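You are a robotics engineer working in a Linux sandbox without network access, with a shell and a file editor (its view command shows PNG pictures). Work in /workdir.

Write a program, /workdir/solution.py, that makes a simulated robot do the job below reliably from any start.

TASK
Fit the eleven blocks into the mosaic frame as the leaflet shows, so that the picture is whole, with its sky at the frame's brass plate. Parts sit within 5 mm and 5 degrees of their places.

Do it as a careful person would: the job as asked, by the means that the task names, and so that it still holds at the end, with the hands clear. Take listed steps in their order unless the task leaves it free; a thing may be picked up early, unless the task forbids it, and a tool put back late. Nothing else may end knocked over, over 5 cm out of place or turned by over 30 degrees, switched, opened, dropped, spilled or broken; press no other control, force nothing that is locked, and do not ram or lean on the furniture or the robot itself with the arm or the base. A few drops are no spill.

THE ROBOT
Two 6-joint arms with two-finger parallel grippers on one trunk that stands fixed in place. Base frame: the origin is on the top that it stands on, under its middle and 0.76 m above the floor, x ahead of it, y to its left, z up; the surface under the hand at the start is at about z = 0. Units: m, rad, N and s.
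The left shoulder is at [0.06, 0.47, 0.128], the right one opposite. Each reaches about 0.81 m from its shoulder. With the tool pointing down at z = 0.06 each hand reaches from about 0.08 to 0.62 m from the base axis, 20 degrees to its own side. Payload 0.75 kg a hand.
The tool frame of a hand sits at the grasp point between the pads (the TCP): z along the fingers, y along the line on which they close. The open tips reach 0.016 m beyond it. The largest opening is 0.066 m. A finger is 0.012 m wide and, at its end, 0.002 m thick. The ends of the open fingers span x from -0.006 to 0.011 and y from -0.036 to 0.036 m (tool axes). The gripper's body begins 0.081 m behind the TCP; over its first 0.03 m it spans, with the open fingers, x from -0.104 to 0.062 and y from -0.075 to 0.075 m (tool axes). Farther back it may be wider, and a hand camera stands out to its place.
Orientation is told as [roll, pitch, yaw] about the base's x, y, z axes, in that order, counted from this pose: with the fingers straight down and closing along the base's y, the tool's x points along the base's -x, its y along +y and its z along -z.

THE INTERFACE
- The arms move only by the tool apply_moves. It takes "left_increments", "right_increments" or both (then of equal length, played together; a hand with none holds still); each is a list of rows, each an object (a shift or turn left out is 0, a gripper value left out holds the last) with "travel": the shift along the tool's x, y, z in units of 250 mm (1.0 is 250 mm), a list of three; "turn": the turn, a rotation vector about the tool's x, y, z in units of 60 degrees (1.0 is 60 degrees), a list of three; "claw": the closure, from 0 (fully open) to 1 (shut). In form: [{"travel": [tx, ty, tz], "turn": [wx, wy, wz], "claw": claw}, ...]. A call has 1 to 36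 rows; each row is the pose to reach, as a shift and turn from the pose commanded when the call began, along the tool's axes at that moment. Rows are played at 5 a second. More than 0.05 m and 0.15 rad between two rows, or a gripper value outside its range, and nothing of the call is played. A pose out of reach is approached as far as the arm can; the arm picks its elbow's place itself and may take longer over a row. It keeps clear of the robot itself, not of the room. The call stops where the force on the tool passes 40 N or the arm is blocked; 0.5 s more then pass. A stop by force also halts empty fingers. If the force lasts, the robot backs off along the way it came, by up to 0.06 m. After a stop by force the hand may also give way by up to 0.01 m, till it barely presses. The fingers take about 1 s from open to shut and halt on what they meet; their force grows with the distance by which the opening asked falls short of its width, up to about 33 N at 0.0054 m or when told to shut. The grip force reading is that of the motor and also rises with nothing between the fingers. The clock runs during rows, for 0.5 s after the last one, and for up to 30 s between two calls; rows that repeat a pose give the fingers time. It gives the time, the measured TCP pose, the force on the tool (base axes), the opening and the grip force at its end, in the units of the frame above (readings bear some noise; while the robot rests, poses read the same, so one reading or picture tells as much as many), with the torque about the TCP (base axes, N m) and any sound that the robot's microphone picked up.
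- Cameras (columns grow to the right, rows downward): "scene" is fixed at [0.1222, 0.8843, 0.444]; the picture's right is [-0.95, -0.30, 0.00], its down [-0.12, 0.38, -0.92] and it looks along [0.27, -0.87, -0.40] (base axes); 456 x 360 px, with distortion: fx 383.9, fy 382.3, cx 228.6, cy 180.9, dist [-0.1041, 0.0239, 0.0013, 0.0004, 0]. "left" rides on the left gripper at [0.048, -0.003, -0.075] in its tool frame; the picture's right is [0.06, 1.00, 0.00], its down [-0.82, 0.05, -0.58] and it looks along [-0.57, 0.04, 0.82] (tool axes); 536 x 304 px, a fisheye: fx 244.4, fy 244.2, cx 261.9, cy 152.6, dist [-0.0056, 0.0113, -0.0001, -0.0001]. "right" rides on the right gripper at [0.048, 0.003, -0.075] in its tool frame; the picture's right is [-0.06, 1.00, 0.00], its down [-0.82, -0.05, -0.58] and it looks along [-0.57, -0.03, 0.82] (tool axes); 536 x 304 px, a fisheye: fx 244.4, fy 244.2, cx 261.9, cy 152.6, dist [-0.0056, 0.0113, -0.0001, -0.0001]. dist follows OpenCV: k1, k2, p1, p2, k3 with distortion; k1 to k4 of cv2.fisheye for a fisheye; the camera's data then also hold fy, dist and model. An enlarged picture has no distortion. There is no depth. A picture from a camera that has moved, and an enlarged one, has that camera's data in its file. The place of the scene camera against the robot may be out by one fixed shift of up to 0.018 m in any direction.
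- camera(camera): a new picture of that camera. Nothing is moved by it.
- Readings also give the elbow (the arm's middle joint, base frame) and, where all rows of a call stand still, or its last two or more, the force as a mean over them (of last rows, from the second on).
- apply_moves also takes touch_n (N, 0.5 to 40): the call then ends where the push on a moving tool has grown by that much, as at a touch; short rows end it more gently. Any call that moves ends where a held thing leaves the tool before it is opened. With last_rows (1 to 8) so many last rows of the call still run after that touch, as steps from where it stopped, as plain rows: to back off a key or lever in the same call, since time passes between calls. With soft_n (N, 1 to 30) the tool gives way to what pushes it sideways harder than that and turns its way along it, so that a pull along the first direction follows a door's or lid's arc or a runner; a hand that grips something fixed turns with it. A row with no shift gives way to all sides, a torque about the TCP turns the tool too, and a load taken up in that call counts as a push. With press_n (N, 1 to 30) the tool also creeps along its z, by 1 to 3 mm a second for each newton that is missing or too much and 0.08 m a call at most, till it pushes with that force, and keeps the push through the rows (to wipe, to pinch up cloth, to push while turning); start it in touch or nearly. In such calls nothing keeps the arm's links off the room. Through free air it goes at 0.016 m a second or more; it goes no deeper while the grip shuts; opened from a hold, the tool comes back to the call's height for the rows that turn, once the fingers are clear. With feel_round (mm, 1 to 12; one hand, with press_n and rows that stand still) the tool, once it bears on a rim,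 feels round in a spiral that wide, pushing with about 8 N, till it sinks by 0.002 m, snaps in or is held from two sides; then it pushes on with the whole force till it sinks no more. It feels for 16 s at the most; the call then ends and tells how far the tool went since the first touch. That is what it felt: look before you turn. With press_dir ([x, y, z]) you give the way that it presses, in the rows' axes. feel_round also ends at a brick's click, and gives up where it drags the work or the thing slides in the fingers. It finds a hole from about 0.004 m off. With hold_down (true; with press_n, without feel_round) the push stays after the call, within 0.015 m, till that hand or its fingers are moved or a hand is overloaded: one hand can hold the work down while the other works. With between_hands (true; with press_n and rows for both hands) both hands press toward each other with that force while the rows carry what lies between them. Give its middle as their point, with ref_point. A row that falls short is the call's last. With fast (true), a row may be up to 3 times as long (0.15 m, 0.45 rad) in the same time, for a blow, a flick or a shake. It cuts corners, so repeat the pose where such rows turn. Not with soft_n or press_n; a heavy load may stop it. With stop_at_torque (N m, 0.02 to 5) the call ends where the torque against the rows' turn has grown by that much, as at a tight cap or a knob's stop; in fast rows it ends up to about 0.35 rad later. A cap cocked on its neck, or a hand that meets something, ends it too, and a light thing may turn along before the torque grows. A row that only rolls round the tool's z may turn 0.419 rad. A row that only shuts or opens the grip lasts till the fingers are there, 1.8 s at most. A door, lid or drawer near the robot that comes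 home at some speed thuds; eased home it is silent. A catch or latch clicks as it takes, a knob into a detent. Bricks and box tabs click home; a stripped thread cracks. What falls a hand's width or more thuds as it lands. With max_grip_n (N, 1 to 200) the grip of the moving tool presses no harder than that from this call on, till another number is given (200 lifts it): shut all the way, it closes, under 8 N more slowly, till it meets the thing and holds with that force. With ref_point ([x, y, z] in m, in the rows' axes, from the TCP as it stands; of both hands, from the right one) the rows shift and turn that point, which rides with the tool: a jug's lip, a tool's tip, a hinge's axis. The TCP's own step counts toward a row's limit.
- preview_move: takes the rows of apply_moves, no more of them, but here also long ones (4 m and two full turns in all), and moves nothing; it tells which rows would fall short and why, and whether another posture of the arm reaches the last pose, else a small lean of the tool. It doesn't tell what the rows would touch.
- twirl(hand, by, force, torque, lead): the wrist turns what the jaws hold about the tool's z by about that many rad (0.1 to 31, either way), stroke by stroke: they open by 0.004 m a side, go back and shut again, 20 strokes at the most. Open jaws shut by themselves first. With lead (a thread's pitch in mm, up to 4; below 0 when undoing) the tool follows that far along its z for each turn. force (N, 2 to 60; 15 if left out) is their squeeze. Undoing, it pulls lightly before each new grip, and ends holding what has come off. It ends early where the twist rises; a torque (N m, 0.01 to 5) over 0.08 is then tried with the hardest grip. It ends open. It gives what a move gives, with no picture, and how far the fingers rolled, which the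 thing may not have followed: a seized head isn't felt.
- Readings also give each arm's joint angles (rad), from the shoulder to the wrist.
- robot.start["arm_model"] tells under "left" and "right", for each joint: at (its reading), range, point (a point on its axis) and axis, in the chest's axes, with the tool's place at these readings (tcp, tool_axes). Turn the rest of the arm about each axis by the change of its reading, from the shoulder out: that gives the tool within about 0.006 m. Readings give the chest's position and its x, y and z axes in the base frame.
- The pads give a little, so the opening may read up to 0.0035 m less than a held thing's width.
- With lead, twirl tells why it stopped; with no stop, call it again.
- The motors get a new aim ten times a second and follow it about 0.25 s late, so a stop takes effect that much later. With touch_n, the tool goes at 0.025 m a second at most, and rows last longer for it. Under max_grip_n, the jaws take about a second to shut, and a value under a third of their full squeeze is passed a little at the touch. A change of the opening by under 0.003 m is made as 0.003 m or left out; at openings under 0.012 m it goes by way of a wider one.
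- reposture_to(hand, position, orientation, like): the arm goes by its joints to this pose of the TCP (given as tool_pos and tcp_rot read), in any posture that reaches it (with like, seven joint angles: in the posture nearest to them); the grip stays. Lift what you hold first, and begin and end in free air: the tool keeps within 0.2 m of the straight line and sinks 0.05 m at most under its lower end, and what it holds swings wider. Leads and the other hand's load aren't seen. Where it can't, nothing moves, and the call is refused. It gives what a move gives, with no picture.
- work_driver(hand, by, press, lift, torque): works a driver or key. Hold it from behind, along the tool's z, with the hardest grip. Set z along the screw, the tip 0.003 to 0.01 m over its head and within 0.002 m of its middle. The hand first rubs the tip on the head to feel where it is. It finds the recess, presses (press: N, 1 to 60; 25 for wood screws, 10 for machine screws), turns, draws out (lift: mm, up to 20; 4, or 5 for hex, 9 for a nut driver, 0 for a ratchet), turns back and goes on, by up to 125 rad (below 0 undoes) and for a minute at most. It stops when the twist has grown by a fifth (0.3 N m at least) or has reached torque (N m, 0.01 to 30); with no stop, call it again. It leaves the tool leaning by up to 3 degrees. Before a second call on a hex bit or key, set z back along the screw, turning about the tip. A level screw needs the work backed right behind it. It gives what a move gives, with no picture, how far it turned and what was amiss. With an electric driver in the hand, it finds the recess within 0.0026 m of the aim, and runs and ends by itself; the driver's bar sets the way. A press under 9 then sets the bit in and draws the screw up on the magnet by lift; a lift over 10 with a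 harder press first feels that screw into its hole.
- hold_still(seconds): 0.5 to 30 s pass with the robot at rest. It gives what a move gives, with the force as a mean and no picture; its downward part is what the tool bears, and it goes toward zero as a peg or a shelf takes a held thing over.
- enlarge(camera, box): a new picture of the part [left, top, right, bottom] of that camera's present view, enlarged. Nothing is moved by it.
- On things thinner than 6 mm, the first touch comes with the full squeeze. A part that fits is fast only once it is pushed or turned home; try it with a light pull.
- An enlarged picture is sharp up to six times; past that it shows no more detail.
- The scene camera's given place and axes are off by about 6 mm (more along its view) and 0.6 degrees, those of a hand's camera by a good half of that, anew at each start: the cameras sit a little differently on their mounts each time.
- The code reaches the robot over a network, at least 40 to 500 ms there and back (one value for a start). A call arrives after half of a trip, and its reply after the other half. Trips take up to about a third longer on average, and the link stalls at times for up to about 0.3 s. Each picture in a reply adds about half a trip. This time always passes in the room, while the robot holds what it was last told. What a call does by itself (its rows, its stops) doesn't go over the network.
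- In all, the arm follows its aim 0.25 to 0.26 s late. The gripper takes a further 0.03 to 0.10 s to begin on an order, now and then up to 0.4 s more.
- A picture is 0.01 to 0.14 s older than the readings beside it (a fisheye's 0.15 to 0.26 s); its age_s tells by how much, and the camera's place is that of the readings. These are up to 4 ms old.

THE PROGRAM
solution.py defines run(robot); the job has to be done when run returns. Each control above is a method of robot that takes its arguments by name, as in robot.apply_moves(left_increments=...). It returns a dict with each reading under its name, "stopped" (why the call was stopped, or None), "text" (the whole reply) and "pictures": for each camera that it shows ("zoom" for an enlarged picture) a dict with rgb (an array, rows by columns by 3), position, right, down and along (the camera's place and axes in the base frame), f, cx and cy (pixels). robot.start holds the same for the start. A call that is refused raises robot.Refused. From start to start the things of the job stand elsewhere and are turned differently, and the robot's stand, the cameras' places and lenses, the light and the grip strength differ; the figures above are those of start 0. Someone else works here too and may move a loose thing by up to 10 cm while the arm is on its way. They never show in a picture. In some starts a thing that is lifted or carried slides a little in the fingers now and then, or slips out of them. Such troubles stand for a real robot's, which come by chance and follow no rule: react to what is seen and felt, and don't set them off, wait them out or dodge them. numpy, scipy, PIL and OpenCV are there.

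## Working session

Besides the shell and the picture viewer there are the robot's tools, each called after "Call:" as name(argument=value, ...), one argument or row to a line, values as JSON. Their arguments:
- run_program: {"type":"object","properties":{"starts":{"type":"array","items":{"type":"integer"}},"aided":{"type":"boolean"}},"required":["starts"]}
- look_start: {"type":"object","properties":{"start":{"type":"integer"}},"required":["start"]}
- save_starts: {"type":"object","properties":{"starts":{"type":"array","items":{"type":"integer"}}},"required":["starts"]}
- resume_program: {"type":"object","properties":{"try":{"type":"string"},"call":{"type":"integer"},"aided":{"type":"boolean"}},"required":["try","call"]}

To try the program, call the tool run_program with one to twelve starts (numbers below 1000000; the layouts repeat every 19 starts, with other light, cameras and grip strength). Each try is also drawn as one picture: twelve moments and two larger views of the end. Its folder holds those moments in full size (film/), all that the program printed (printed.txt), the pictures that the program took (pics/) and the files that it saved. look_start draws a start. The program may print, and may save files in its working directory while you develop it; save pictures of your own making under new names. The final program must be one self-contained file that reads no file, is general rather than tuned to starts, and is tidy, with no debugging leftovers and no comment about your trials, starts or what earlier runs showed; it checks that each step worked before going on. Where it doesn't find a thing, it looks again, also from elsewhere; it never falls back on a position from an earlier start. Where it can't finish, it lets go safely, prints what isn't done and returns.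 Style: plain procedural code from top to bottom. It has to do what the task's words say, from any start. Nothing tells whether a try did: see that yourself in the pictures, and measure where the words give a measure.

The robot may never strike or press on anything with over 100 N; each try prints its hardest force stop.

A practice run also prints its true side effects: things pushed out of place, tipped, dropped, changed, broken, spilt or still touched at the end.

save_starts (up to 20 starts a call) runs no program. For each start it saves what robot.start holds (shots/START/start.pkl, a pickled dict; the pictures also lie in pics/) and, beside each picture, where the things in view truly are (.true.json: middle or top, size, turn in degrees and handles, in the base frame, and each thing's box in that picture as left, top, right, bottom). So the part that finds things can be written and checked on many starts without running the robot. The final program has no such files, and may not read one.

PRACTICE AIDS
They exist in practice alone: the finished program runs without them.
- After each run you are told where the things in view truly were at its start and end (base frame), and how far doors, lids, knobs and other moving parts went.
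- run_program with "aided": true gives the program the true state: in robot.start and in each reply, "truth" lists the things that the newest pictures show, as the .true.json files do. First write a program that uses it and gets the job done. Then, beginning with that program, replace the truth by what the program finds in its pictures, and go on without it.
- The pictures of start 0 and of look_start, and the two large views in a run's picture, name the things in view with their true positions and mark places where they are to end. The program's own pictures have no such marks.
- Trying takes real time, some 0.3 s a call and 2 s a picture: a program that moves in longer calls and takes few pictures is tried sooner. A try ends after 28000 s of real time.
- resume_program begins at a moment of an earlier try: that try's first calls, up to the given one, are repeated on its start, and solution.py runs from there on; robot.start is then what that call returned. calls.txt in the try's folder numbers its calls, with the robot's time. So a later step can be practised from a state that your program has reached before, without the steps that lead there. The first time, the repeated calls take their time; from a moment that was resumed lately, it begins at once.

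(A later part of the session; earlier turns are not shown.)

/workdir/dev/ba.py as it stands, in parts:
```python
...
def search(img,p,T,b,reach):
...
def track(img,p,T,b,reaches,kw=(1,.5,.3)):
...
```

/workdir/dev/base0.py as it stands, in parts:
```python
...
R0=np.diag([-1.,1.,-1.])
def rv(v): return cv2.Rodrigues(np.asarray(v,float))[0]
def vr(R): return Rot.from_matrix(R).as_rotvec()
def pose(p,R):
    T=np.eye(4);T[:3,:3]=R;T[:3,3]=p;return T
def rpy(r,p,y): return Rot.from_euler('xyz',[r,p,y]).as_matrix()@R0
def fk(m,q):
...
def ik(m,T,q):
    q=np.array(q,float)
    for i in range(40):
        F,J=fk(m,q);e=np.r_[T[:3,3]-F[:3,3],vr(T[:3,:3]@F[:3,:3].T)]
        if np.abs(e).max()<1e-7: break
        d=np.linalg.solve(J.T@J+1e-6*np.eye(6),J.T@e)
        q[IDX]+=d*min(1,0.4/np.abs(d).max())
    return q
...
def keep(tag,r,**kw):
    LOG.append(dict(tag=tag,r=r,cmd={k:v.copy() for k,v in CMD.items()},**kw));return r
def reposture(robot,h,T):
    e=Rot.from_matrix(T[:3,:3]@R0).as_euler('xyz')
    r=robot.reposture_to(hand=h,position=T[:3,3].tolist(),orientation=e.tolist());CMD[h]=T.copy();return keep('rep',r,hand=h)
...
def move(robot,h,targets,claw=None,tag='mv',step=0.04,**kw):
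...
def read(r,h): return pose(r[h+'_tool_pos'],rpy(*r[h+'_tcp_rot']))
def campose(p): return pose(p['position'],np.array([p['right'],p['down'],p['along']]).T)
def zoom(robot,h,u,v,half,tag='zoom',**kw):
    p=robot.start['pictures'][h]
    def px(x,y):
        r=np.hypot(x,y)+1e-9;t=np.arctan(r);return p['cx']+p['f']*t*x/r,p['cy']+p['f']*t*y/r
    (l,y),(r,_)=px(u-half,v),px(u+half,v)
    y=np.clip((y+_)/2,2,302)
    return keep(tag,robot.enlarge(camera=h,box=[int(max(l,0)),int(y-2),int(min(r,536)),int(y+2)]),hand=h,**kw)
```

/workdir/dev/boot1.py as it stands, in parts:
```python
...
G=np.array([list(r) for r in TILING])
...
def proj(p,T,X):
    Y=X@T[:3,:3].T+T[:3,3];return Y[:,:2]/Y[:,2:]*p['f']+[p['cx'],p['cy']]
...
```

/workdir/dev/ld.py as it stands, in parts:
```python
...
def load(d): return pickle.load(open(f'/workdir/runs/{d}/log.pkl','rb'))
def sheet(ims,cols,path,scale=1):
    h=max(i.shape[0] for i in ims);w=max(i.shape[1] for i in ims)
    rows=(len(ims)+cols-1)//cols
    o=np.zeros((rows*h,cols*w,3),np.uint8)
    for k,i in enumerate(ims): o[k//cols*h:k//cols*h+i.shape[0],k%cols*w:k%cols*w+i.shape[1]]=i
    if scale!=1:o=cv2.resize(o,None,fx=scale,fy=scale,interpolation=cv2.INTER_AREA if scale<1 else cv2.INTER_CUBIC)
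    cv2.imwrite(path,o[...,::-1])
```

View /workdir/v/a.png

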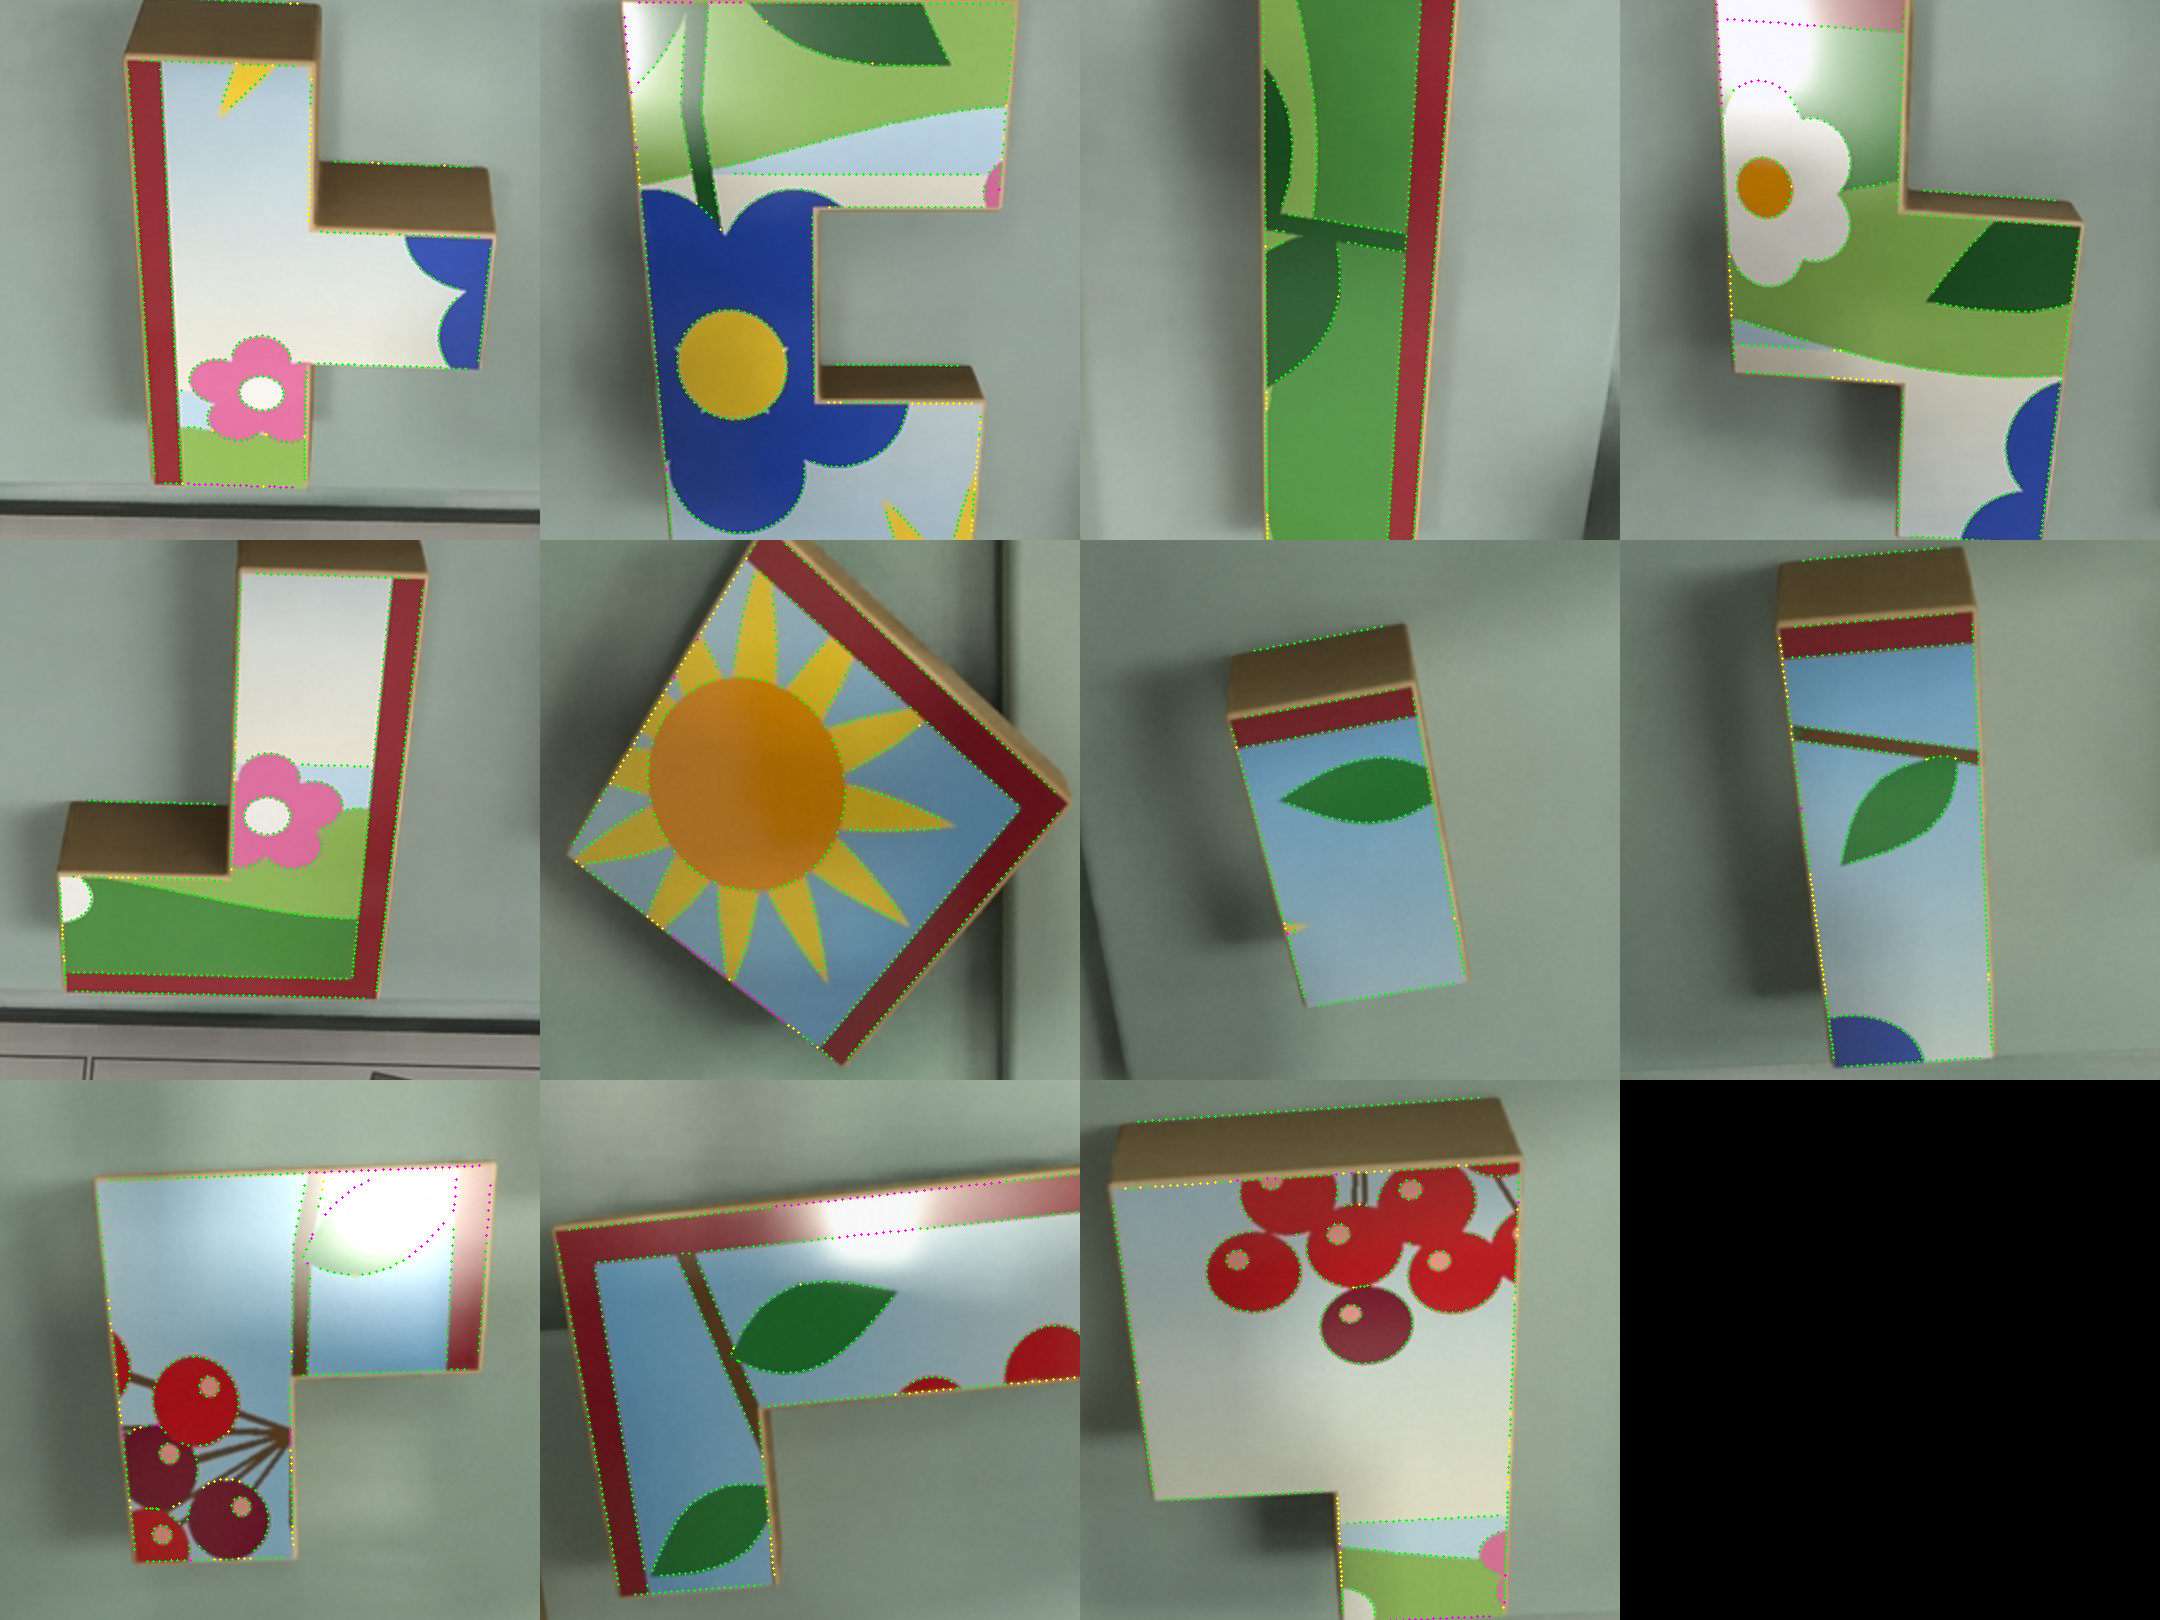

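```bash
cd /workdir/dev
cat > fing.py <<'EOF'
from ba import *
sets=[]
for s in (0,4,10,11):
    L=load(f'005_start{s}');S=L[0]['r']
    for h in ('left','right'):
        out=[]
        for i,e in enumerate(L):
            if e['tag']=='zoom' and e['name']=='fingers' and e['hand']==h:
                j=i
                while L[j]['tag']=='zoom':j-=1
                r=L[j]['r'];p=e['r']['pictures']['zoom'];HC=np.linalg.inv(read(r,h))@campose(p)
                g=cv2.GaussianBlur(p['rgb'],(0,0),.7)[...,0].astype(float)
                loc=cv2.dilate(g,np.ones((9,9)));lo=cv2.erode(g,np.ones((9,9)))
                m=np.where(loc-lo>35,g<(loc+lo)/2,g<62).astype(np.uint8);m[380:]=0
                cs=sorted(cv2.findContours(m,cv2.RETR_EXTERNAL,cv2.CHAIN_APPROX_NONE)[0],key=cv2.contourArea)[-2:]
                if r[h+'_width']<.01: continue
                cs.sort(key=lambda c:c[:,0,0].mean());pts=[]
                for c,sg in zip(cs,(-1,1)):
                    c=c[:,0].astype(float);ap=cv2.approxPolyDP(np.float32(c),1.6,True)[:,0]
                    k=np.argmin(ap[:,1]+sg*ap[:,0]*.6);A=ap[k]
                    nb=[ap[(k+d)%len(ap)] for d in (-2,-1,1,2)]
                    pts.append(np.array([A]+nb))
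                out.append((r[h+'_width'],p,HC,pts))
        sets.append((s,h,out))
        print(s,h,[o[0] for o in out],out[0][2][:3,3],Rot.from_matrix(out[0][2][:3,:3]).as_rotvec())
        if s==0:
            for o in out: print(o[3][0].astype(int).tolist(),o[3][1].astype(int).tolist())
pickle.dump(sets,open('fing.pkl','wb'))
EOF
python3 fing.py
```

```text
0 left [0.0661, 0.0459, 0.026] [ 0.0482 -0.0022 -0.0747] [-0.4899 -0.462   1.4596]
[[102, 163], [43, 379], [109, 208], [94, 162], [0, 187]] [[434, 179], [535, 210], [443, 179], [423, 222], [474, 368]]
[[153, 165], [105, 379], [158, 210], [143, 165], [0, 210]] [[386, 176], [535, 230], [392, 176], [377, 222], [421, 379]]
[[204, 167], [167, 379], [206, 213], [196, 167], [0, 240]] [[336, 174], [535, 257], [348, 176], [330, 221], [363, 379]]
0 right [0.0661, 0.0459, 0.026] [ 0.0478  0.0021 -0.0747] [-0.4697 -0.4967  1.5747]
[[0, 80], [102, 161], [32, 182], [0, 95], [5, 109]] [[458, 139], [535, 155], [535, 151], [448, 186], [535, 377]]
[[161, 159], [125, 379], [170, 204], [153, 158], [35, 198]] [[403, 143], [535, 169], [412, 142], [398, 191], [468, 379]]
[[213, 156], [187, 379], [219, 201], [204, 155], [40, 220]] [[350, 146], [535, 191], [358, 145], [348, 195], [401, 379]]
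4 left [0.0659, 0.0461, 0.0259] [ 0.0475 -0.0024 -0.0746] [-0.4932 -0.4615  1.4564]
4 right [0.0659, 0.0461, 0.0259] [ 0.0485  0.003  -0.0747] [-0.4708 -0.4975  1.5742]
10 left [0.0661, 0.0459, 0.026] [ 0.0473 -0.0021 -0.0747] [-0.4901 -0.4602  1.4579]
10 right [0.0661, 0.0459, 0.026] [ 0.0488  0.0031 -0.0748] [-0.4681 -0.4978  1.5734]
11 left [0.0659, 0.046, 0.0261] [ 0.0486 -0.0024 -0.0748] [-0.4894 -0.4594  1.4553]
11 right [0.0659, 0.046, 0.0261] [ 0.0477  0.0019 -0.0747] [-0.4681 -0.4973  1.574 ]
```

```bash
cd /workdir/dev; cat > fing2.py <<'EOF'
from ba import *
sets=pickle.load(open('fing.pkl','rb'))
def lines(f,w):
    xa,xb,zt,y0,th,dx1,dy1,dx2,dy2,zb=f
    A=np.array([xa,y0,zt]);B=np.array([xb,y0,zb]);A2=A+[0,th,0]
    segs=[(A+(B-A)*.1,A+(B-A)*.9),(B+np.array([dx1,dy1,-1])*2,B+np.array([dx1,dy1,-1])*25),(A2+np.array([dx2,dy2,-1])*25,A2+np.array([dx2,dy2,-1])*1)]
    X=[];D=[]
    for sg in (1,-1):
        for a,b in segs:
            X.append((np.linspace(a,b,20)+[0,w*500,0])*[1,sg,1]/1000);d=(b-a)*[1,sg,1]*sg;D.append(np.tile(d/np.linalg.norm(d),(20,1)))
    X=np.vstack(X);D=np.vstack(D)
    return dict(X=X,D=D,kind=np.zeros(len(X),int),left=np.tile([40.,40,40],(len(X),1)),right=np.tile([170.,140,100],(len(X),1)))
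f=np.array([5,-5,16,0,2,-.2,0,.3,.3,16.]);X=np.zeros((8,6))
def Tof(HC,x): return np.linalg.inv(HC)@pose(x[:3]/1000,rv(x[3:]/1000))
# corners first
def res0(z):
    f=z[:10];r=[]
    for (s,h,out),x in zip(sets,z[10:].reshape(8,6)):
        for w,p,HC,pts in out:
            for sg,q in zip((-1,1),pts):
                uv=proj(p,Tof(out[0][2],x),np.array([[f[0],sg*(w*500+f[3]),f[2]]])/1000)[0];r+=list(uv-q[0])
        r+=list(x/[2,2,2,3,3,3])
    return np.r_[r,(z[:10]-f0)*.1]
f0=f.copy();z=least_squares(res0,np.r_[f,X.ravel()],loss='cauchy',f_scale=3).x;f=z[:10];X=z[10:].reshape(8,6);print(f,X)
f[1]=f[0]-10
for reach in (30,20,10,5,3,3):
    obs=[]
    for (s,h,out),x in zip(sets,X):
        obs.append([search(p['rgb'].astype(np.float32),p,Tof(out[0][2],x),lines(f,w),reach) for w,p,HC,pts in out])
    def res(z):
        f=z[:10];r=[]
        for (s,h,out),x,ob in zip(sets,z[10:].reshape(8,6),obs):
            for (w,p,HC,pts),(tgt,n,ok,_) in zip(out,ob): r.append(((tgt-proj(p,Tof(out[0][2],x),lines(f,w)['X']))*n).sum(1)[ok])
            r.append(x/[2,2,2,3.5,3.5,3.5])
        return np.r_[np.concatenate(r),(f-f0)*.05]
    z=least_squares(res,np.r_[f,X.ravel()],loss='soft_l1',f_scale=reach/4,max_nfev=8).x;f=z[:10];X=z[10:].reshape(8,6);print(reach,f,np.median(np.abs(res(z))))
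print(X)
vis=[]
for (s,h,out),x in list(zip(sets,X))[2:4]:
    for w,p,HC,pts in out:
        v=p['rgb'].copy()
        for a in proj(p,Tof(out[0][2],x),lines(f,w)['X']):cv2.circle(v,tuple(np.int32(a+.5)),1,(0,255,0),-1)
        vis.append(v[80:400])
sheet(vis,3,'../v/a.png')
EOF
time python3 fing2.py
```

```text
[ 8.7409 -5.     16.4726  0.2114  2.     -0.2    -0.      0.3     0.3    16.    ] [[-1.3915  0.5047 -0.8063  1.3832 -0.0335 -2.9191]
 [ 2.89    2.4968 -2.4755  1.0017  0.1281 -3.8104]
 [-0.18    0.2073 -0.5285  0.0413  0.0036 -0.1244]
 [-0.9914 -1.1867  1.7341 -0.2428 -0.0673  1.1034]
 [-3.3591  2.8026  2.3218 -0.37   -0.1344  1.9873]
 [ 0.0718  0.991   0.3939  0.16   -0.005   0.2801]
 [ 1.004  -1.3699  2.9241  0.1003 -0.0102 -1.2224]
 [ 1.971  -1.2295 -4.772   0.0272  0.1235 -0.2851]]
30 [ 8.4686 -1.0596 16.2914 -0.0837  2.8845 -0.3611  0.0917  0.2066  0.4627 16.447 ] 0.23327028730331634
20 [ 8.4424 -1.1606 16.3071 -0.0871  2.7525 -0.3701  0.1029  0.2094  0.4097 16.4354] 0.19696614976908405
10 [ 8.6839 -1.1891 16.317  -0.0899  2.1129 -0.3594  0.1     0.202   0.4313 16.4527] 0.17456289238446052
5 [ 8.7023 -1.233  16.3603 -0.0913  1.9319 -0.3582  0.0997  0.1992  0.4398 16.4911] 0.17023226216320195
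3 [ 8.6405 -1.2952 16.3996 -0.091   1.9305 -0.358   0.0996  0.1994  0.4396 16.529 ] 0.1657025946770969
3 [ 8.6398 -1.2961 16.4    -0.0907  1.932  -0.3579  0.0996  0.1995  0.4395 16.5301] 0.16609246262292804
[[-1.0081  0.7803 -1.3291 11.5536 -0.5694 -4.5703]
 [ 3.3812  2.3281 -2.9219 -0.7184 -2.1388 -4.3257]
 [ 0.0645  0.2292 -0.9117  0.6065  3.5134  1.0689]
 [-0.5441 -1.2075  1.1584  0.7237 -1.2131  3.8837]
 [-3.0844  2.8567  2.1392  0.2162 -3.8333  3.8715]
 [-0.3259  1.3847  1.2797  1.3463  0.3182 -6.2389]
 [ 0.4433 -1.6652  4.7615 12.2678  6.1764 -3.636 ]
 [ 2.173  -1.2527 -5.0862 -5.4588  0.687  -4.4154]]
real	0m12.494s
user	0m16.568s
sys	0m0.141s
```

View /workdir/v/a.png

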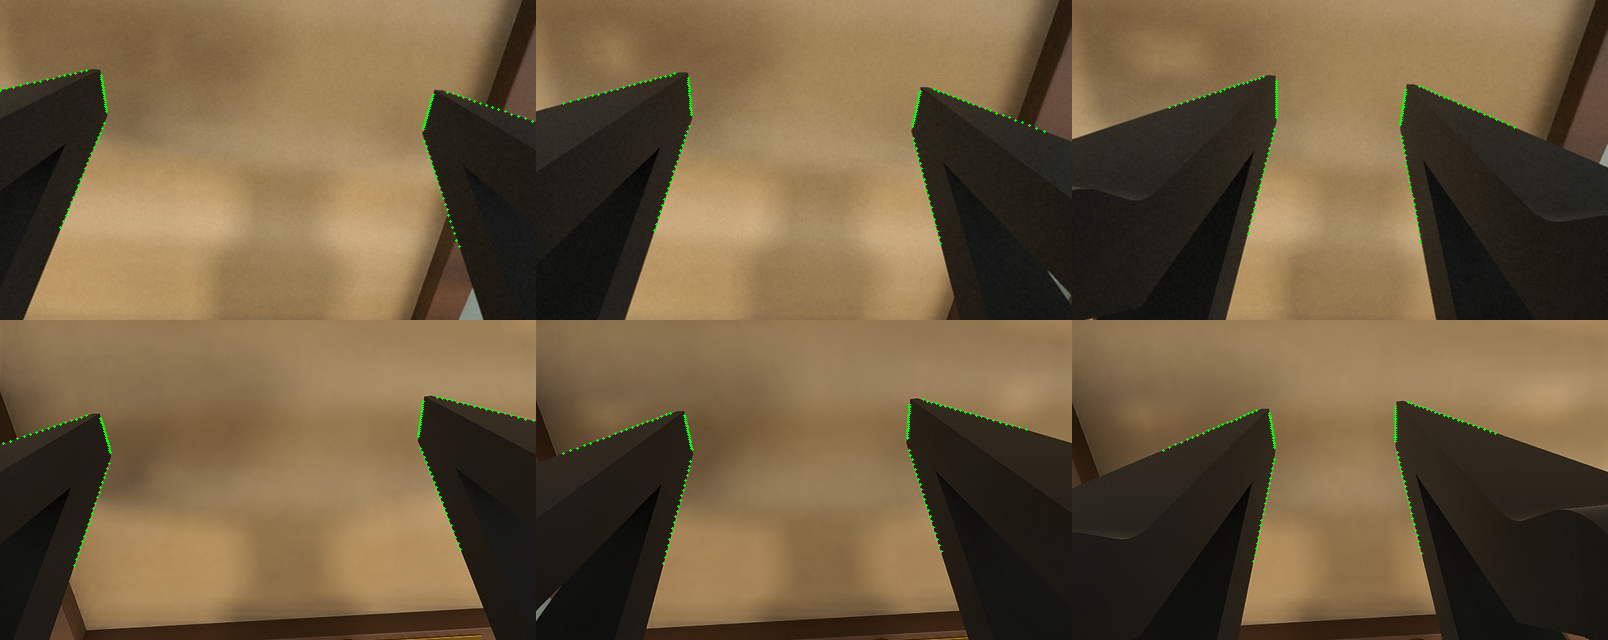

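```bash
cd /workdir/dev
cat > fr.py <<'EOF'
from ba import *
RIM=np.array([105.,68,50]);FLOOR=np.array([195.,155,100]);WALL=np.array([70.,42,22]);BOARD=np.array([135.,155,145]);BR=np.array([150.,115,30])
def rect(x0,x1,y0,y1,z,n,m):
    c=np.array([[x0,y0],[x1,y0],[x1,y1],[x0,y1]]);X=[];D=[]
    for a,b,k in zip(c,np.roll(c,-1,0),(n,m,n,m)):
        X.append(a+(b-a)*((np.arange(k)+1)/(k+1))[:,None]);D.append(np.tile((b-a)/np.linalg.norm(b-a),(k,1)))
    X=np.vstack(X);D=np.vstack(D);return np.c_[X,0*X[:,0]+z]/1000,np.c_[D,0*X[:,0]]
def model(f,T):
    ox,oy,ix,iy,hr,ix2,iy2,hb,b0,b1,c0,c1,ix3,iy3,ox2,oy2=f
    cam=-T[:3,:3].T@T[:3,3];X=[];D=[];Lf=[];Rt=[];K=[];G=[]
    def add(r,l,rt,cond,g):
        x,d=r;v=cam-x;fa=(v[:,0]*d[:,1]-v[:,1]*d[:,0])/v[:,2]
        X.append(x);D.append(d);Lf.append(np.tile(l,(len(x),1)));Rt.append(np.tile(rt,(len(x),1)));K.append(np.where(cond(fa),0,-1));G.append(np.full(len(x),g))
    add(rect(-ox,ox,-oy,oy,hr,60,50),RIM,BOARD*.5+FLOOR*.5,lambda f:f<-.02,0)
    add(rect(-ox2,ox2,-oy2,oy2,hr,60,50),RIM,WALL,lambda f:f>.1,1)
    add(rect(-ix,ix,-iy,iy,hr,60,50),FLOOR,RIM,lambda f:f>.03,2)
    add(rect(-ix2,ix2,-iy2,iy2,hr,60,50),WALL,RIM,lambda f:f<-.1,3)
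    add(rect(-ix3,ix3,-iy3,iy3,0,60,50),FLOOR,WALL,lambda f:f<-.1,4)
    add(rect(-ox,ox,-oy,oy,-hb,60,50),WALL,BOARD*.5+FLOOR*.5,lambda f:f>.1,5)
    for s in (1,-1): add(rect(*sorted([s*b0,s*b1]),c0,c1,hr+.5,14,2),BR,RIM,lambda f:f<9,6)
    return dict(X=np.vstack(X),D=np.vstack(D),left=np.vstack(Lf),right=np.vstack(Rt),kind=np.concatenate(K),g=np.concatenate(G))
if __name__=='__main__':
  f=np.array([112.5,98.5,98.5,84.5,12,98.5,84.5,8,9,48,88,95,98.5,84.5,112.5,98.5]);f0=f.copy()
  D=[]
  for s in (0,4,10,11):
    L=load(f'005_start{s}');c=[t for t in L[0]['r']['truth'] if t['name']=='mosaic frame'][0]['centre']
    for e in L:
        if e['tag']=='zoom' and e['name']=='frame':
            p=e['r']['pictures']['zoom'];W=pose([c[0],c[1],.018],rv([0,0,-np.pi/2]));T=np.linalg.inv(campose(p))@W
            img=p['rgb'].astype(np.float32);T=track(cv2.GaussianBlur(img,(0,0),1.5),p,T,model(f,T),[40,30,20,12,8]);D.append([s,e['hand'],p,img,T,W])
  for reach in (8,6,4,3,3):
    H=np.eye(len(f))*.5;gr=(f0-f)*.5;res=[]
    for d in D:
        s,h,p,img,T,W=d;b=model(f,T);T=d[4]=track(img,p,T,b,[reach]);tgt,nn,ok,fa=search(img,p,T,b,reach)
        Y=b['X'][ok]@T[:3,:3].T+T[:3,3];r=((tgt[ok]-proj(p,T,b['X'][ok]))*nn[ok]).sum(1)
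        g=np.c_[nn[ok],-(nn[ok]*Y[:,:2]).sum(1)/Y[:,2]]*p['f']/Y[:,2:]@T[:3,:3]
        J=np.c_[g,np.cross(b['X'][ok],g)];w=1/(1+(r/(reach/5))**2)**2
        K=np.stack([(g*(model(f+e,T)['X']-b['X'])[ok]).sum(1) for e in np.eye(len(f))],1)
        A=np.linalg.inv(J.T@(J*w[:,None]));B=K.T@(J*w[:,None])
        H+=K.T@(K*w[:,None])-B@A@B.T;gr+=K.T@(r*w)-B@A@(J.T@(r*w));res.append(np.c_[r,b['g'][ok]])
    H[0,0]+=1e6;f=f+np.linalg.solve(H,gr);res=np.vstack(res);print(f.round(2),[(int((res[:,1]==k).sum()),float(np.median(np.abs(res[res[:,1]==k,0])).round(2))) for k in range(7)])
  vis=[]
  for s,h,p,img,T,W in D:
    E=campose(p)@T@np.linalg.inv(W);C=W@np.linalg.inv(T);print(s,h,((C[:3,3]-p['position'])*1000).round(1),np.degrees(-vr(E[:3,:3])).round(2))
    b=model(f,T);tgt,nn,ok,fa=search(img,p,T,b,3);uv=proj(p,T,b['X']);v=p['rgb'].copy();r=np.abs(((tgt-uv)*nn).sum(1))
    for a,o,e,k in zip(uv,ok,r,b['kind']):
        if k>=0:cv2.circle(v,tuple(np.int32(a+.5)),1,(0,255,0) if o and e<.5 else (255,255,0) if o else (255,0,255),-1)
    vis.append(v)
  sheet(vis[6:9]+vis[15:18],3,'../v/a.png',1.2)
EOF
time python3 fr.py
```

```text
[112.5   98.49  98.57  84.75  10.31  98.7   84.66   8.     9.08  49.28  87.74  95.75  98.36  84.31 112.5   98.5 ] [(3098, 0.42), (0, nan), (80, 0.23), (2705, 0.35), (2950, 1.78), (0, nan), (1019, 0.75)]
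[112.5   98.4   98.48  84.46   9.15  98.76  84.7    8.     9.14  49.89  87.76  95.99  98.11  84.05 112.5   98.5 ] [(3069, 0.26), (0, nan), (76, 0.16), (2634, 0.35), (2868, 0.81), (0, nan), (1009, 0.25)]
[112.5   98.36  98.21  84.52   8.95  98.78  84.72   8.     9.15  49.98  87.77  96.01  98.08  84.01 112.5   98.5 ] [(2971, 0.12), (0, nan), (79, 0.12), (2611, 0.24), (2741, 0.24), (0, nan), (1009, 0.21)]
[112.5   98.35  98.26  84.56   8.9   98.78  84.72   8.     9.15  50.    87.78  96.    98.08  83.99 112.5   98.5 ] [(2909, 0.11), (0, nan), (78, 0.12), (2596, 0.19), (2684, 0.17), (0, nan), (1013, 0.19)]
[112.5   98.35  98.28  84.59   8.9   98.79  84.73   8.     9.14  50.01  87.78  96.    98.09  84.   112.5   98.5 ] [(2911, 0.11), (0, nan), (77, 0.11), (2583, 0.18), (2638, 0.16), (0, nan), (1016, 0.2)]
0 left [-15.2   2.3 -10.7] [-2.18 -4.68  1.07]
0 left [-5.6  4.3 -2.9] [-3.98 -1.19  1.13]
0 left [-12.7   0.4  -4.5] [-2.06 -3.    0.24]
0 right [ 2.4 -7.4 -8.8] [-0.36 -0.5   2.99]
0 right [ 6.6  3.9 -6.6] [-0.66 -0.13  2.98]
0 right [ 3.2 -3.7 -7.2] [-0.43 -0.33  3.5 ]
4 left [ 4.3  6.6 -3.3] [0.76 0.8  0.87]
4 left [ 3.   0.4 -2.1] [0.47 1.11 1.19]
4 left [ 3.7  2.8 -2.6] [0.72 0.7  0.46]
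4 right [ 1.1 -1.2  7.9] [3.85 0.66 2.26]
4 right [-0.2 -2.  -1.1] [2.64 1.81 0.77]
4 right [ 0.1 -1.7  1.2] [2.69 1.7  1.1 ]
10 left [7.5 5.3 4.3] [-0.35  4.76 -5.53]
10 left [44.3  9.9  1.3] [-1.14 12.72 -4.54]
10 left [1.5 6.4 1.7] [-0.78  3.47 -4.81]
10 right [ 5.5  4.2 -1.5] [-1.28  1.88  1.04]
10 right [ 8.6 -4.5  1.1] [-1.2   2.21  0.29]
10 right [ 6.2 -6.6  0.2] [-1.32  2.03  1.3 ]
11 left [3.3 6.6 5.2] [-0.55  1.79 -3.21]
11 left [5.4 4.6 3.3] [-1.24  1.67 -2.  ]
11 left [2.1 5.8 4.8] [-0.55  1.85 -2.19]
11 right [ 8.7 -6.4 -3.8] [-1.05  3.16  0.1 ]
11 right [ 6.6 -3.7 -4.3] [-0.86  3.09 -0.49]
11 right [ 8.9 -5.3 -3.7] [-1.18  3.15 -0.47]
numpy/_core/fromnumeric.py:3860: RuntimeWarning: Mean of empty slice.
  return _methods._mean(a, axis=axis, dtype=dtype,
numpy/_core/_methods.py:144: RuntimeWarning: invalid value encountered in scalar divide
  ret = ret.dtype.type(ret / rcount)

real	0m7.932s
user	0m7.884s
sys	0m0.443s
```

View /workdir/v/a.png

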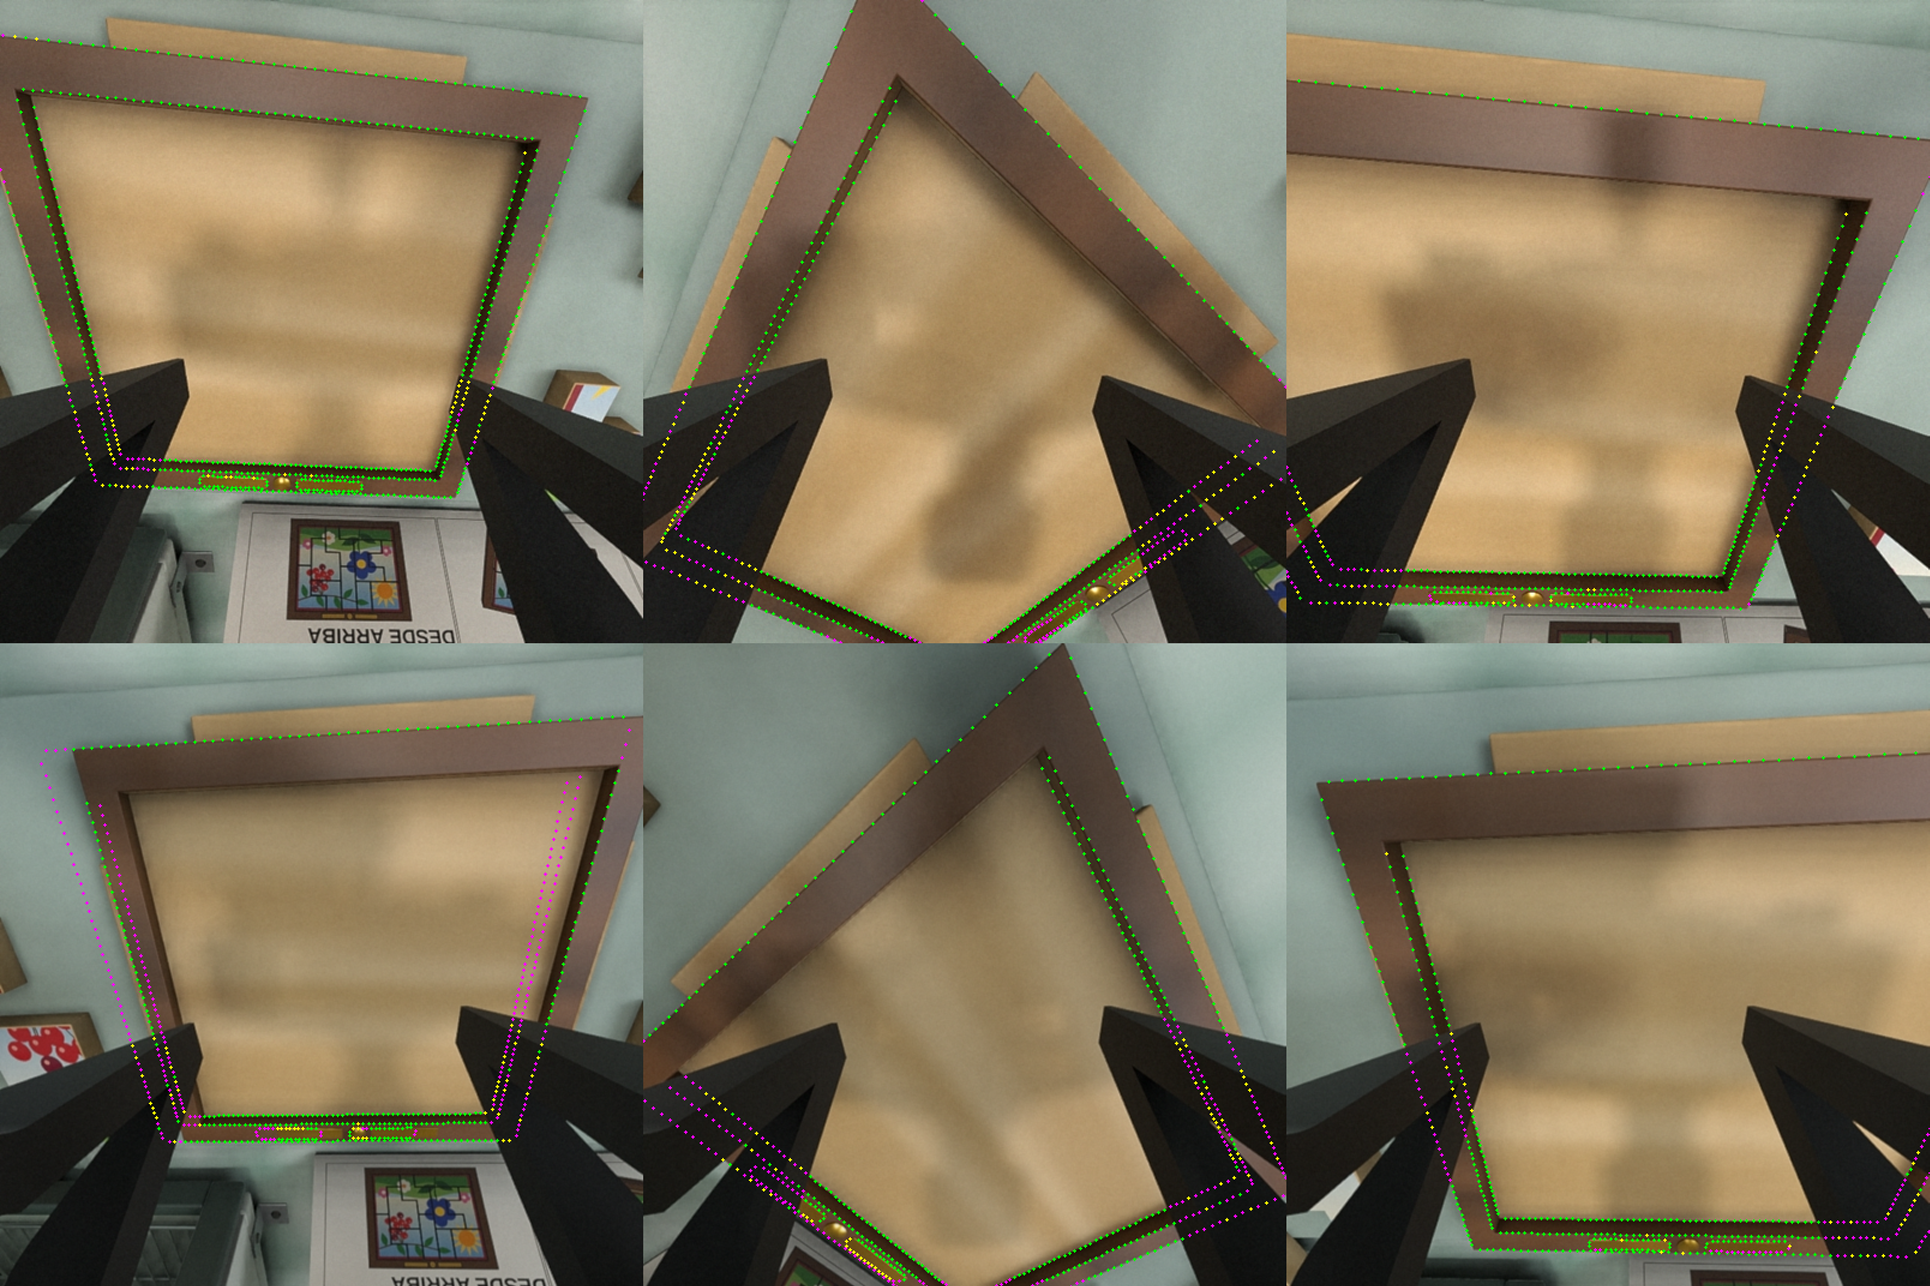

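```bash
cd /workdir/dev
cat > collect2.py <<'EOF'
def run(robot):
    s=robot.start
    keep('start',s)
    tr={t['name']:t for t in s['truth']}
    fx,fy=tr['mosaic frame']['centre'][:2]
    park={'left':pose([0.27,0.30,0.2],R0),'right':pose([0.27,-0.30,0.2],R0)}
    for h in park: reposture(robot,h,park[h])
    h='right' if fy<0 or s['left_tool_pos'][0]>0.35 else 'left'
    m=s['arm_model'][h]
    T0=pose([fx-0.03,fy,0.12],R0)
    move(robot,h,[T0]);zoom(robot,h,0,-0.35,0.9)
    q=ik(m,T0,m['at'])
    st=np.array([.0015,.002,0,.002,.005,.005,.005])
    for d in [1]*14+[-1]*24+[1]*20:
        q=q+d*st
        move(robot,h,[fk(m,q)[0]],tag='stair');zoom(robot,h,0,-0.35,0.9)
    keep('hold',robot.hold_still(seconds=3),hand=h);zoom(robot,h,0,-0.35,0.9)
    for dx in (0,0,0.001):
        move(robot,h,[pose(T0[:3,3]+[dx,0,0.02],R0)],tag='up');zoom(robot,h,0,-0.35,0.9)
        for dz in (0.005,0,-0.003,-0.006,-0.012):
            move(robot,h,[pose(T0[:3,3]+[dx,0,dz],R0)],tag='down');zoom(robot,h,0,-0.35,0.9)
    for k in range(4):
        move(robot,h,[pose([0.28,park[h][1,3]*.7,0.16],rpy(0.2,0.1,1.0*(-1)**k))],tag='far')
        move(robot,h,[pose(T0[:3,3]+[0,0,0.02],R0),T0],tag='back');zoom(robot,h,0,-0.35,0.9)
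    pickle.dump(LOG,open('log.pkl','wb'))
EOF
cat base0.py collect2.py > ../solution.py
```

```text
(no output)
```

Call:
run_program(
  starts=[0,4,11],
  aided=true,
)

```text
start 0: the program ran to its end; ended at 111 s after 170 calls; force stops 0; side effects: none; picture: runs/006_start0/film.png
truly, at the start (base frame, m): square mosaic block middle [0.257, -0.454, 0.01], turned -144.0 degrees; short mosaic block middle [0.407, -0.367, 0.019], turned -175.0 degrees; middling mosaic block middle [0.408, -0.27, 0.019], turned 92.0 degrees; corner mosaic block middle [0.209, -0.289, 0.015], turned -18.0 degrees; hook mosaic block middle [0.311, -0.197, 0.019], turned -89.0 degrees; tee mosaic block middle [0.408, 0.185, 0.019], turned 89.0 degrees; notched mosaic block middle [0.292, 0.273, 0.019], turned -88.0 degrees; thick mosaic block middle [0.408, -0.185, 0.019], turned 91.0 degrees; long mosaic block middle [0.303, 0.411, 0.018], turned 78.0 degrees; zigzag mosaic block middle [0.292, 0.185, 0.019], turned -92.0 degrees; boot mosaic block middle [0.408, 0.273, 0.019], turned 90.0 degrees; drying box door middle [0.501, -0.226, 0.127], turned to 0.0 degrees (shut 0.0, open 110.0); mosaic leaflet middle [0.555, 0.18, 0.143], turned -90.0 degrees; mosaic frame middle [0.35, 0.0, 0.021], turned -90.0 degrees; mosaic work board middle [0.35, 0.0, 0.008], turned -90.0 degrees; paint cup middle [0.42, 0.45, 0.03], turned -90.0 degrees
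truly, at the end (base frame, m): square mosaic block middle [0.257, -0.454, 0.01], turned -144.0 degrees; short mosaic block middle [0.407, -0.367, 0.019], turned -175.0 degrees; middling mosaic block middle [0.408, -0.27, 0.019], turned 92.0 degrees; corner mosaic block middle [0.209, -0.289, 0.015], turned -18.0 degrees; hook mosaic block middle [0.311, -0.197, 0.019], turned -89.0 degrees; tee mosaic block middle [0.408, 0.185, 0.019], turned 89.0 degrees; notched mosaic block middle [0.292, 0.273, 0.019], turned -88.0 degrees; thick mosaic block middle [0.408, -0.185, 0.019], turned 91.0 degrees; long mosaic block middle [0.303, 0.411, 0.018], turned 78.0 degrees; zigzag mosaic block middle [0.292, 0.185, 0.019], turned -92.0 degrees; boot mosaic block middle [0.408, 0.273, 0.019], turned 90.0 degrees; mosaic frame middle [0.35, 0.0, 0.021], turned -90.0 degrees; mosaic work board middle [0.35, 0.0, 0.008], turned -90.0 degrees; paint cup middle [0.42, 0.45, 0.03], turned -90.0 degrees; mosaic leaflet middle [0.555, 0.18, 0.143], turned -90.0 degrees; drying box door middle [0.501, -0.226, 0.127], turned to 0.0 degrees (shut 0.0, open 110.0)
truly, parts that move: drying box door turns from 0 (shut) to 110 (open) degrees: 0 at the start, 0 to 0 on the way, 0 at the end; drying box knob turns from -35 (shut) to 35 (open) degrees: -35 at the start, -35 to -35 on the way, -35 at the end

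start 4: the program ran to its end; ended at 97 s after 170 calls; force stops 0; side effects: none; picture: runs/006_start4/film.png
truly, at the start (base frame, m): square mosaic block middle [0.29, -0.355, 0.019], turned -178.0 degrees; short mosaic block middle [0.41, -0.353, 0.019], turned 30.0 degrees; middling mosaic block middle [0.374, -0.265, 0.019], turned -72.0 degrees; corner mosaic block middle [0.158, -0.337, 0.01], turned -121.0 degrees; hook mosaic block middle [0.25, -0.201, 0.019], turned 118.0 degrees; tee mosaic block middle [0.408, 0.185, 0.019], turned 89.0 degrees; notched mosaic block middle [0.292, 0.273, 0.019], turned -88.0 degrees; thick mosaic block middle [0.408, -0.185, 0.019], turned 91.0 degrees; long mosaic block middle [0.269, 0.375, 0.019], turned -178.0 degrees; zigzag mosaic block middle [0.273, 0.187, 0.019], turned -100.0 degrees; boot mosaic block middle [0.408, 0.273, 0.019], turned 90.0 degrees; drying box door middle [0.501, -0.226, 0.127], turned to 0.0 degrees (shut 0.0, open 110.0); mosaic frame middle [0.35, 0.0, 0.021], turned -90.0 degrees; mosaic leaflet middle [0.555, 0.18, 0.143], turned -90.0 degrees; mosaic work board middle [0.35, 0.0, 0.008], turned -90.0 degrees; paint cup middle [0.42, 0.45, 0.03], turned -90.0 degrees
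truly, at the end (base frame, m): square mosaic block middle [0.29, -0.355, 0.019], turned -178.0 degrees; short mosaic block middle [0.41, -0.353, 0.019], turned 30.0 degrees; middling mosaic block middle [0.374, -0.265, 0.019], turned -72.0 degrees; corner mosaic block middle [0.158, -0.337, 0.01], turned -121.0 degrees; hook mosaic block middle [0.25, -0.201, 0.019], turned 118.0 degrees; tee mosaic block middle [0.408, 0.185, 0.019], turned 89.0 degrees; notched mosaic block middle [0.292, 0.273, 0.019], turned -88.0 degrees; thick mosaic block middle [0.408, -0.185, 0.019], turned 91.0 degrees; long mosaic block middle [0.269, 0.375, 0.019], turned -178.0 degrees; zigzag mosaic block middle [0.273, 0.187, 0.019], turned -100.0 degrees; boot mosaic block middle [0.408, 0.273, 0.019], turned 90.0 degrees; mosaic frame middle [0.35, 0.0, 0.021], turned -90.0 degrees; mosaic work board middle [0.35, 0.0, 0.008], turned -90.0 degrees; drying box door middle [0.501, -0.226, 0.127], turned to 0.0 degrees (shut 0.0, open 110.0); drying box knob middle [0.494, -0.404, 0.08], turned to -35.0 degrees (shut -35.0, open 35.0); mosaic leaflet middle [0.555, 0.18, 0.143], turned -90.0 degrees
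truly, parts that move: drying box door turns from 0 (shut) to 110 (open) degrees: 0 at the start, 0 to 0 on the way, 0 at the end; drying box knob turns from -35 (shut) to 35 (open) degrees: -35 at the start, -35 to -35 on the way, -35 at the end

start 11: the program ran to its end; ended at 159 s after 170 calls; force stops 0; side effects: none; picture: runs/006_start11/film.png
truly, at the start (base frame, m): square mosaic block middle [0.233, -0.481, 0.015], turned -42.0 degrees; short mosaic block middle [0.345, -0.404, 0.019], turned 97.0 degrees; middling mosaic block middle [0.358, -0.32, 0.019], turned 92.0 degrees; corner mosaic block middle [0.24, -0.32, 0.019], turned -2.0 degrees; hook mosaic block middle [0.19, -0.233, 0.019], turned -178.0 degrees; tee mosaic block middle [0.358, 0.135, 0.019], turned 89.0 degrees; notched mosaic block middle [0.242, 0.223, 0.019], turned -88.0 degrees; thick mosaic block middle [0.358, -0.235, 0.019], turned 91.0 degrees; long mosaic block middle [0.32, 0.302, 0.019], turned 180.0 degrees; zigzag mosaic block middle [0.242, 0.135, 0.019], turned -92.0 degrees; boot mosaic block middle [0.358, 0.223, 0.019], turned 90.0 degrees; drying box door middle [0.451, -0.276, 0.127], turned to 0.0 degrees (shut 0.0, open 110.0); mosaic leaflet middle [0.505, 0.13, 0.143], turned -90.0 degrees; mosaic frame middle [0.3, -0.05, 0.021], turned -90.0 degrees; mosaic work board middle [0.3, -0.05, 0.008], turned -90.0 degrees; drying box knob middle [0.444, -0.454, 0.08], turned to -35.0 degrees (shut -35.0, open 35.0)
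truly, at the end (base frame, m): square mosaic block middle [0.233, -0.481, 0.015], turned -42.0 degrees; short mosaic block middle [0.345, -0.404, 0.019], turned 97.0 degrees; middling mosaic block middle [0.358, -0.32, 0.019], turned 92.0 degrees; corner mosaic block middle [0.24, -0.32, 0.019], turned -2.0 degrees; hook mosaic block middle [0.19, -0.233, 0.019], turned -178.0 degrees; tee mosaic block middle [0.358, 0.135, 0.019], turned 89.0 degrees; notched mosaic block middle [0.242, 0.223, 0.019], turned -88.0 degrees; thick mosaic block middle [0.358, -0.235, 0.019], turned 91.0 degrees; long mosaic block middle [0.32, 0.302, 0.019], turned 180.0 degrees; zigzag mosaic block middle [0.242, 0.135, 0.019], turned -92.0 degrees; boot mosaic block middle [0.358, 0.223, 0.019], turned 90.0 degrees; mosaic frame middle [0.3, -0.05, 0.021], turned -90.0 degrees; mosaic work board middle [0.3, -0.05, 0.008], turned -90.0 degrees; paint cup middle [0.37, 0.4, 0.03], turned -90.0 degrees; drying box door middle [0.451, -0.276, 0.127], turned to 0.0 degrees (shut 0.0, open 110.0); mosaic leaflet middle [0.505, 0.13, 0.143], turned -90.0 degrees
truly, parts that move: drying box door turns from 0 (shut) to 110 (open) degrees: 0 at the start, 0 to 0 on the way, 0 at the end; drying box knob turns from -35 (shut) to 35 (open) degrees: -35 at the start, -35 to -35 on the way, -35 at the end
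```

```bash
ls /workdir/runs
```

```text
002_start8
003_start0
004_start7
005_start0
005_start10
005_start11
005_start4
006_start0
006_start11
006_start4
```

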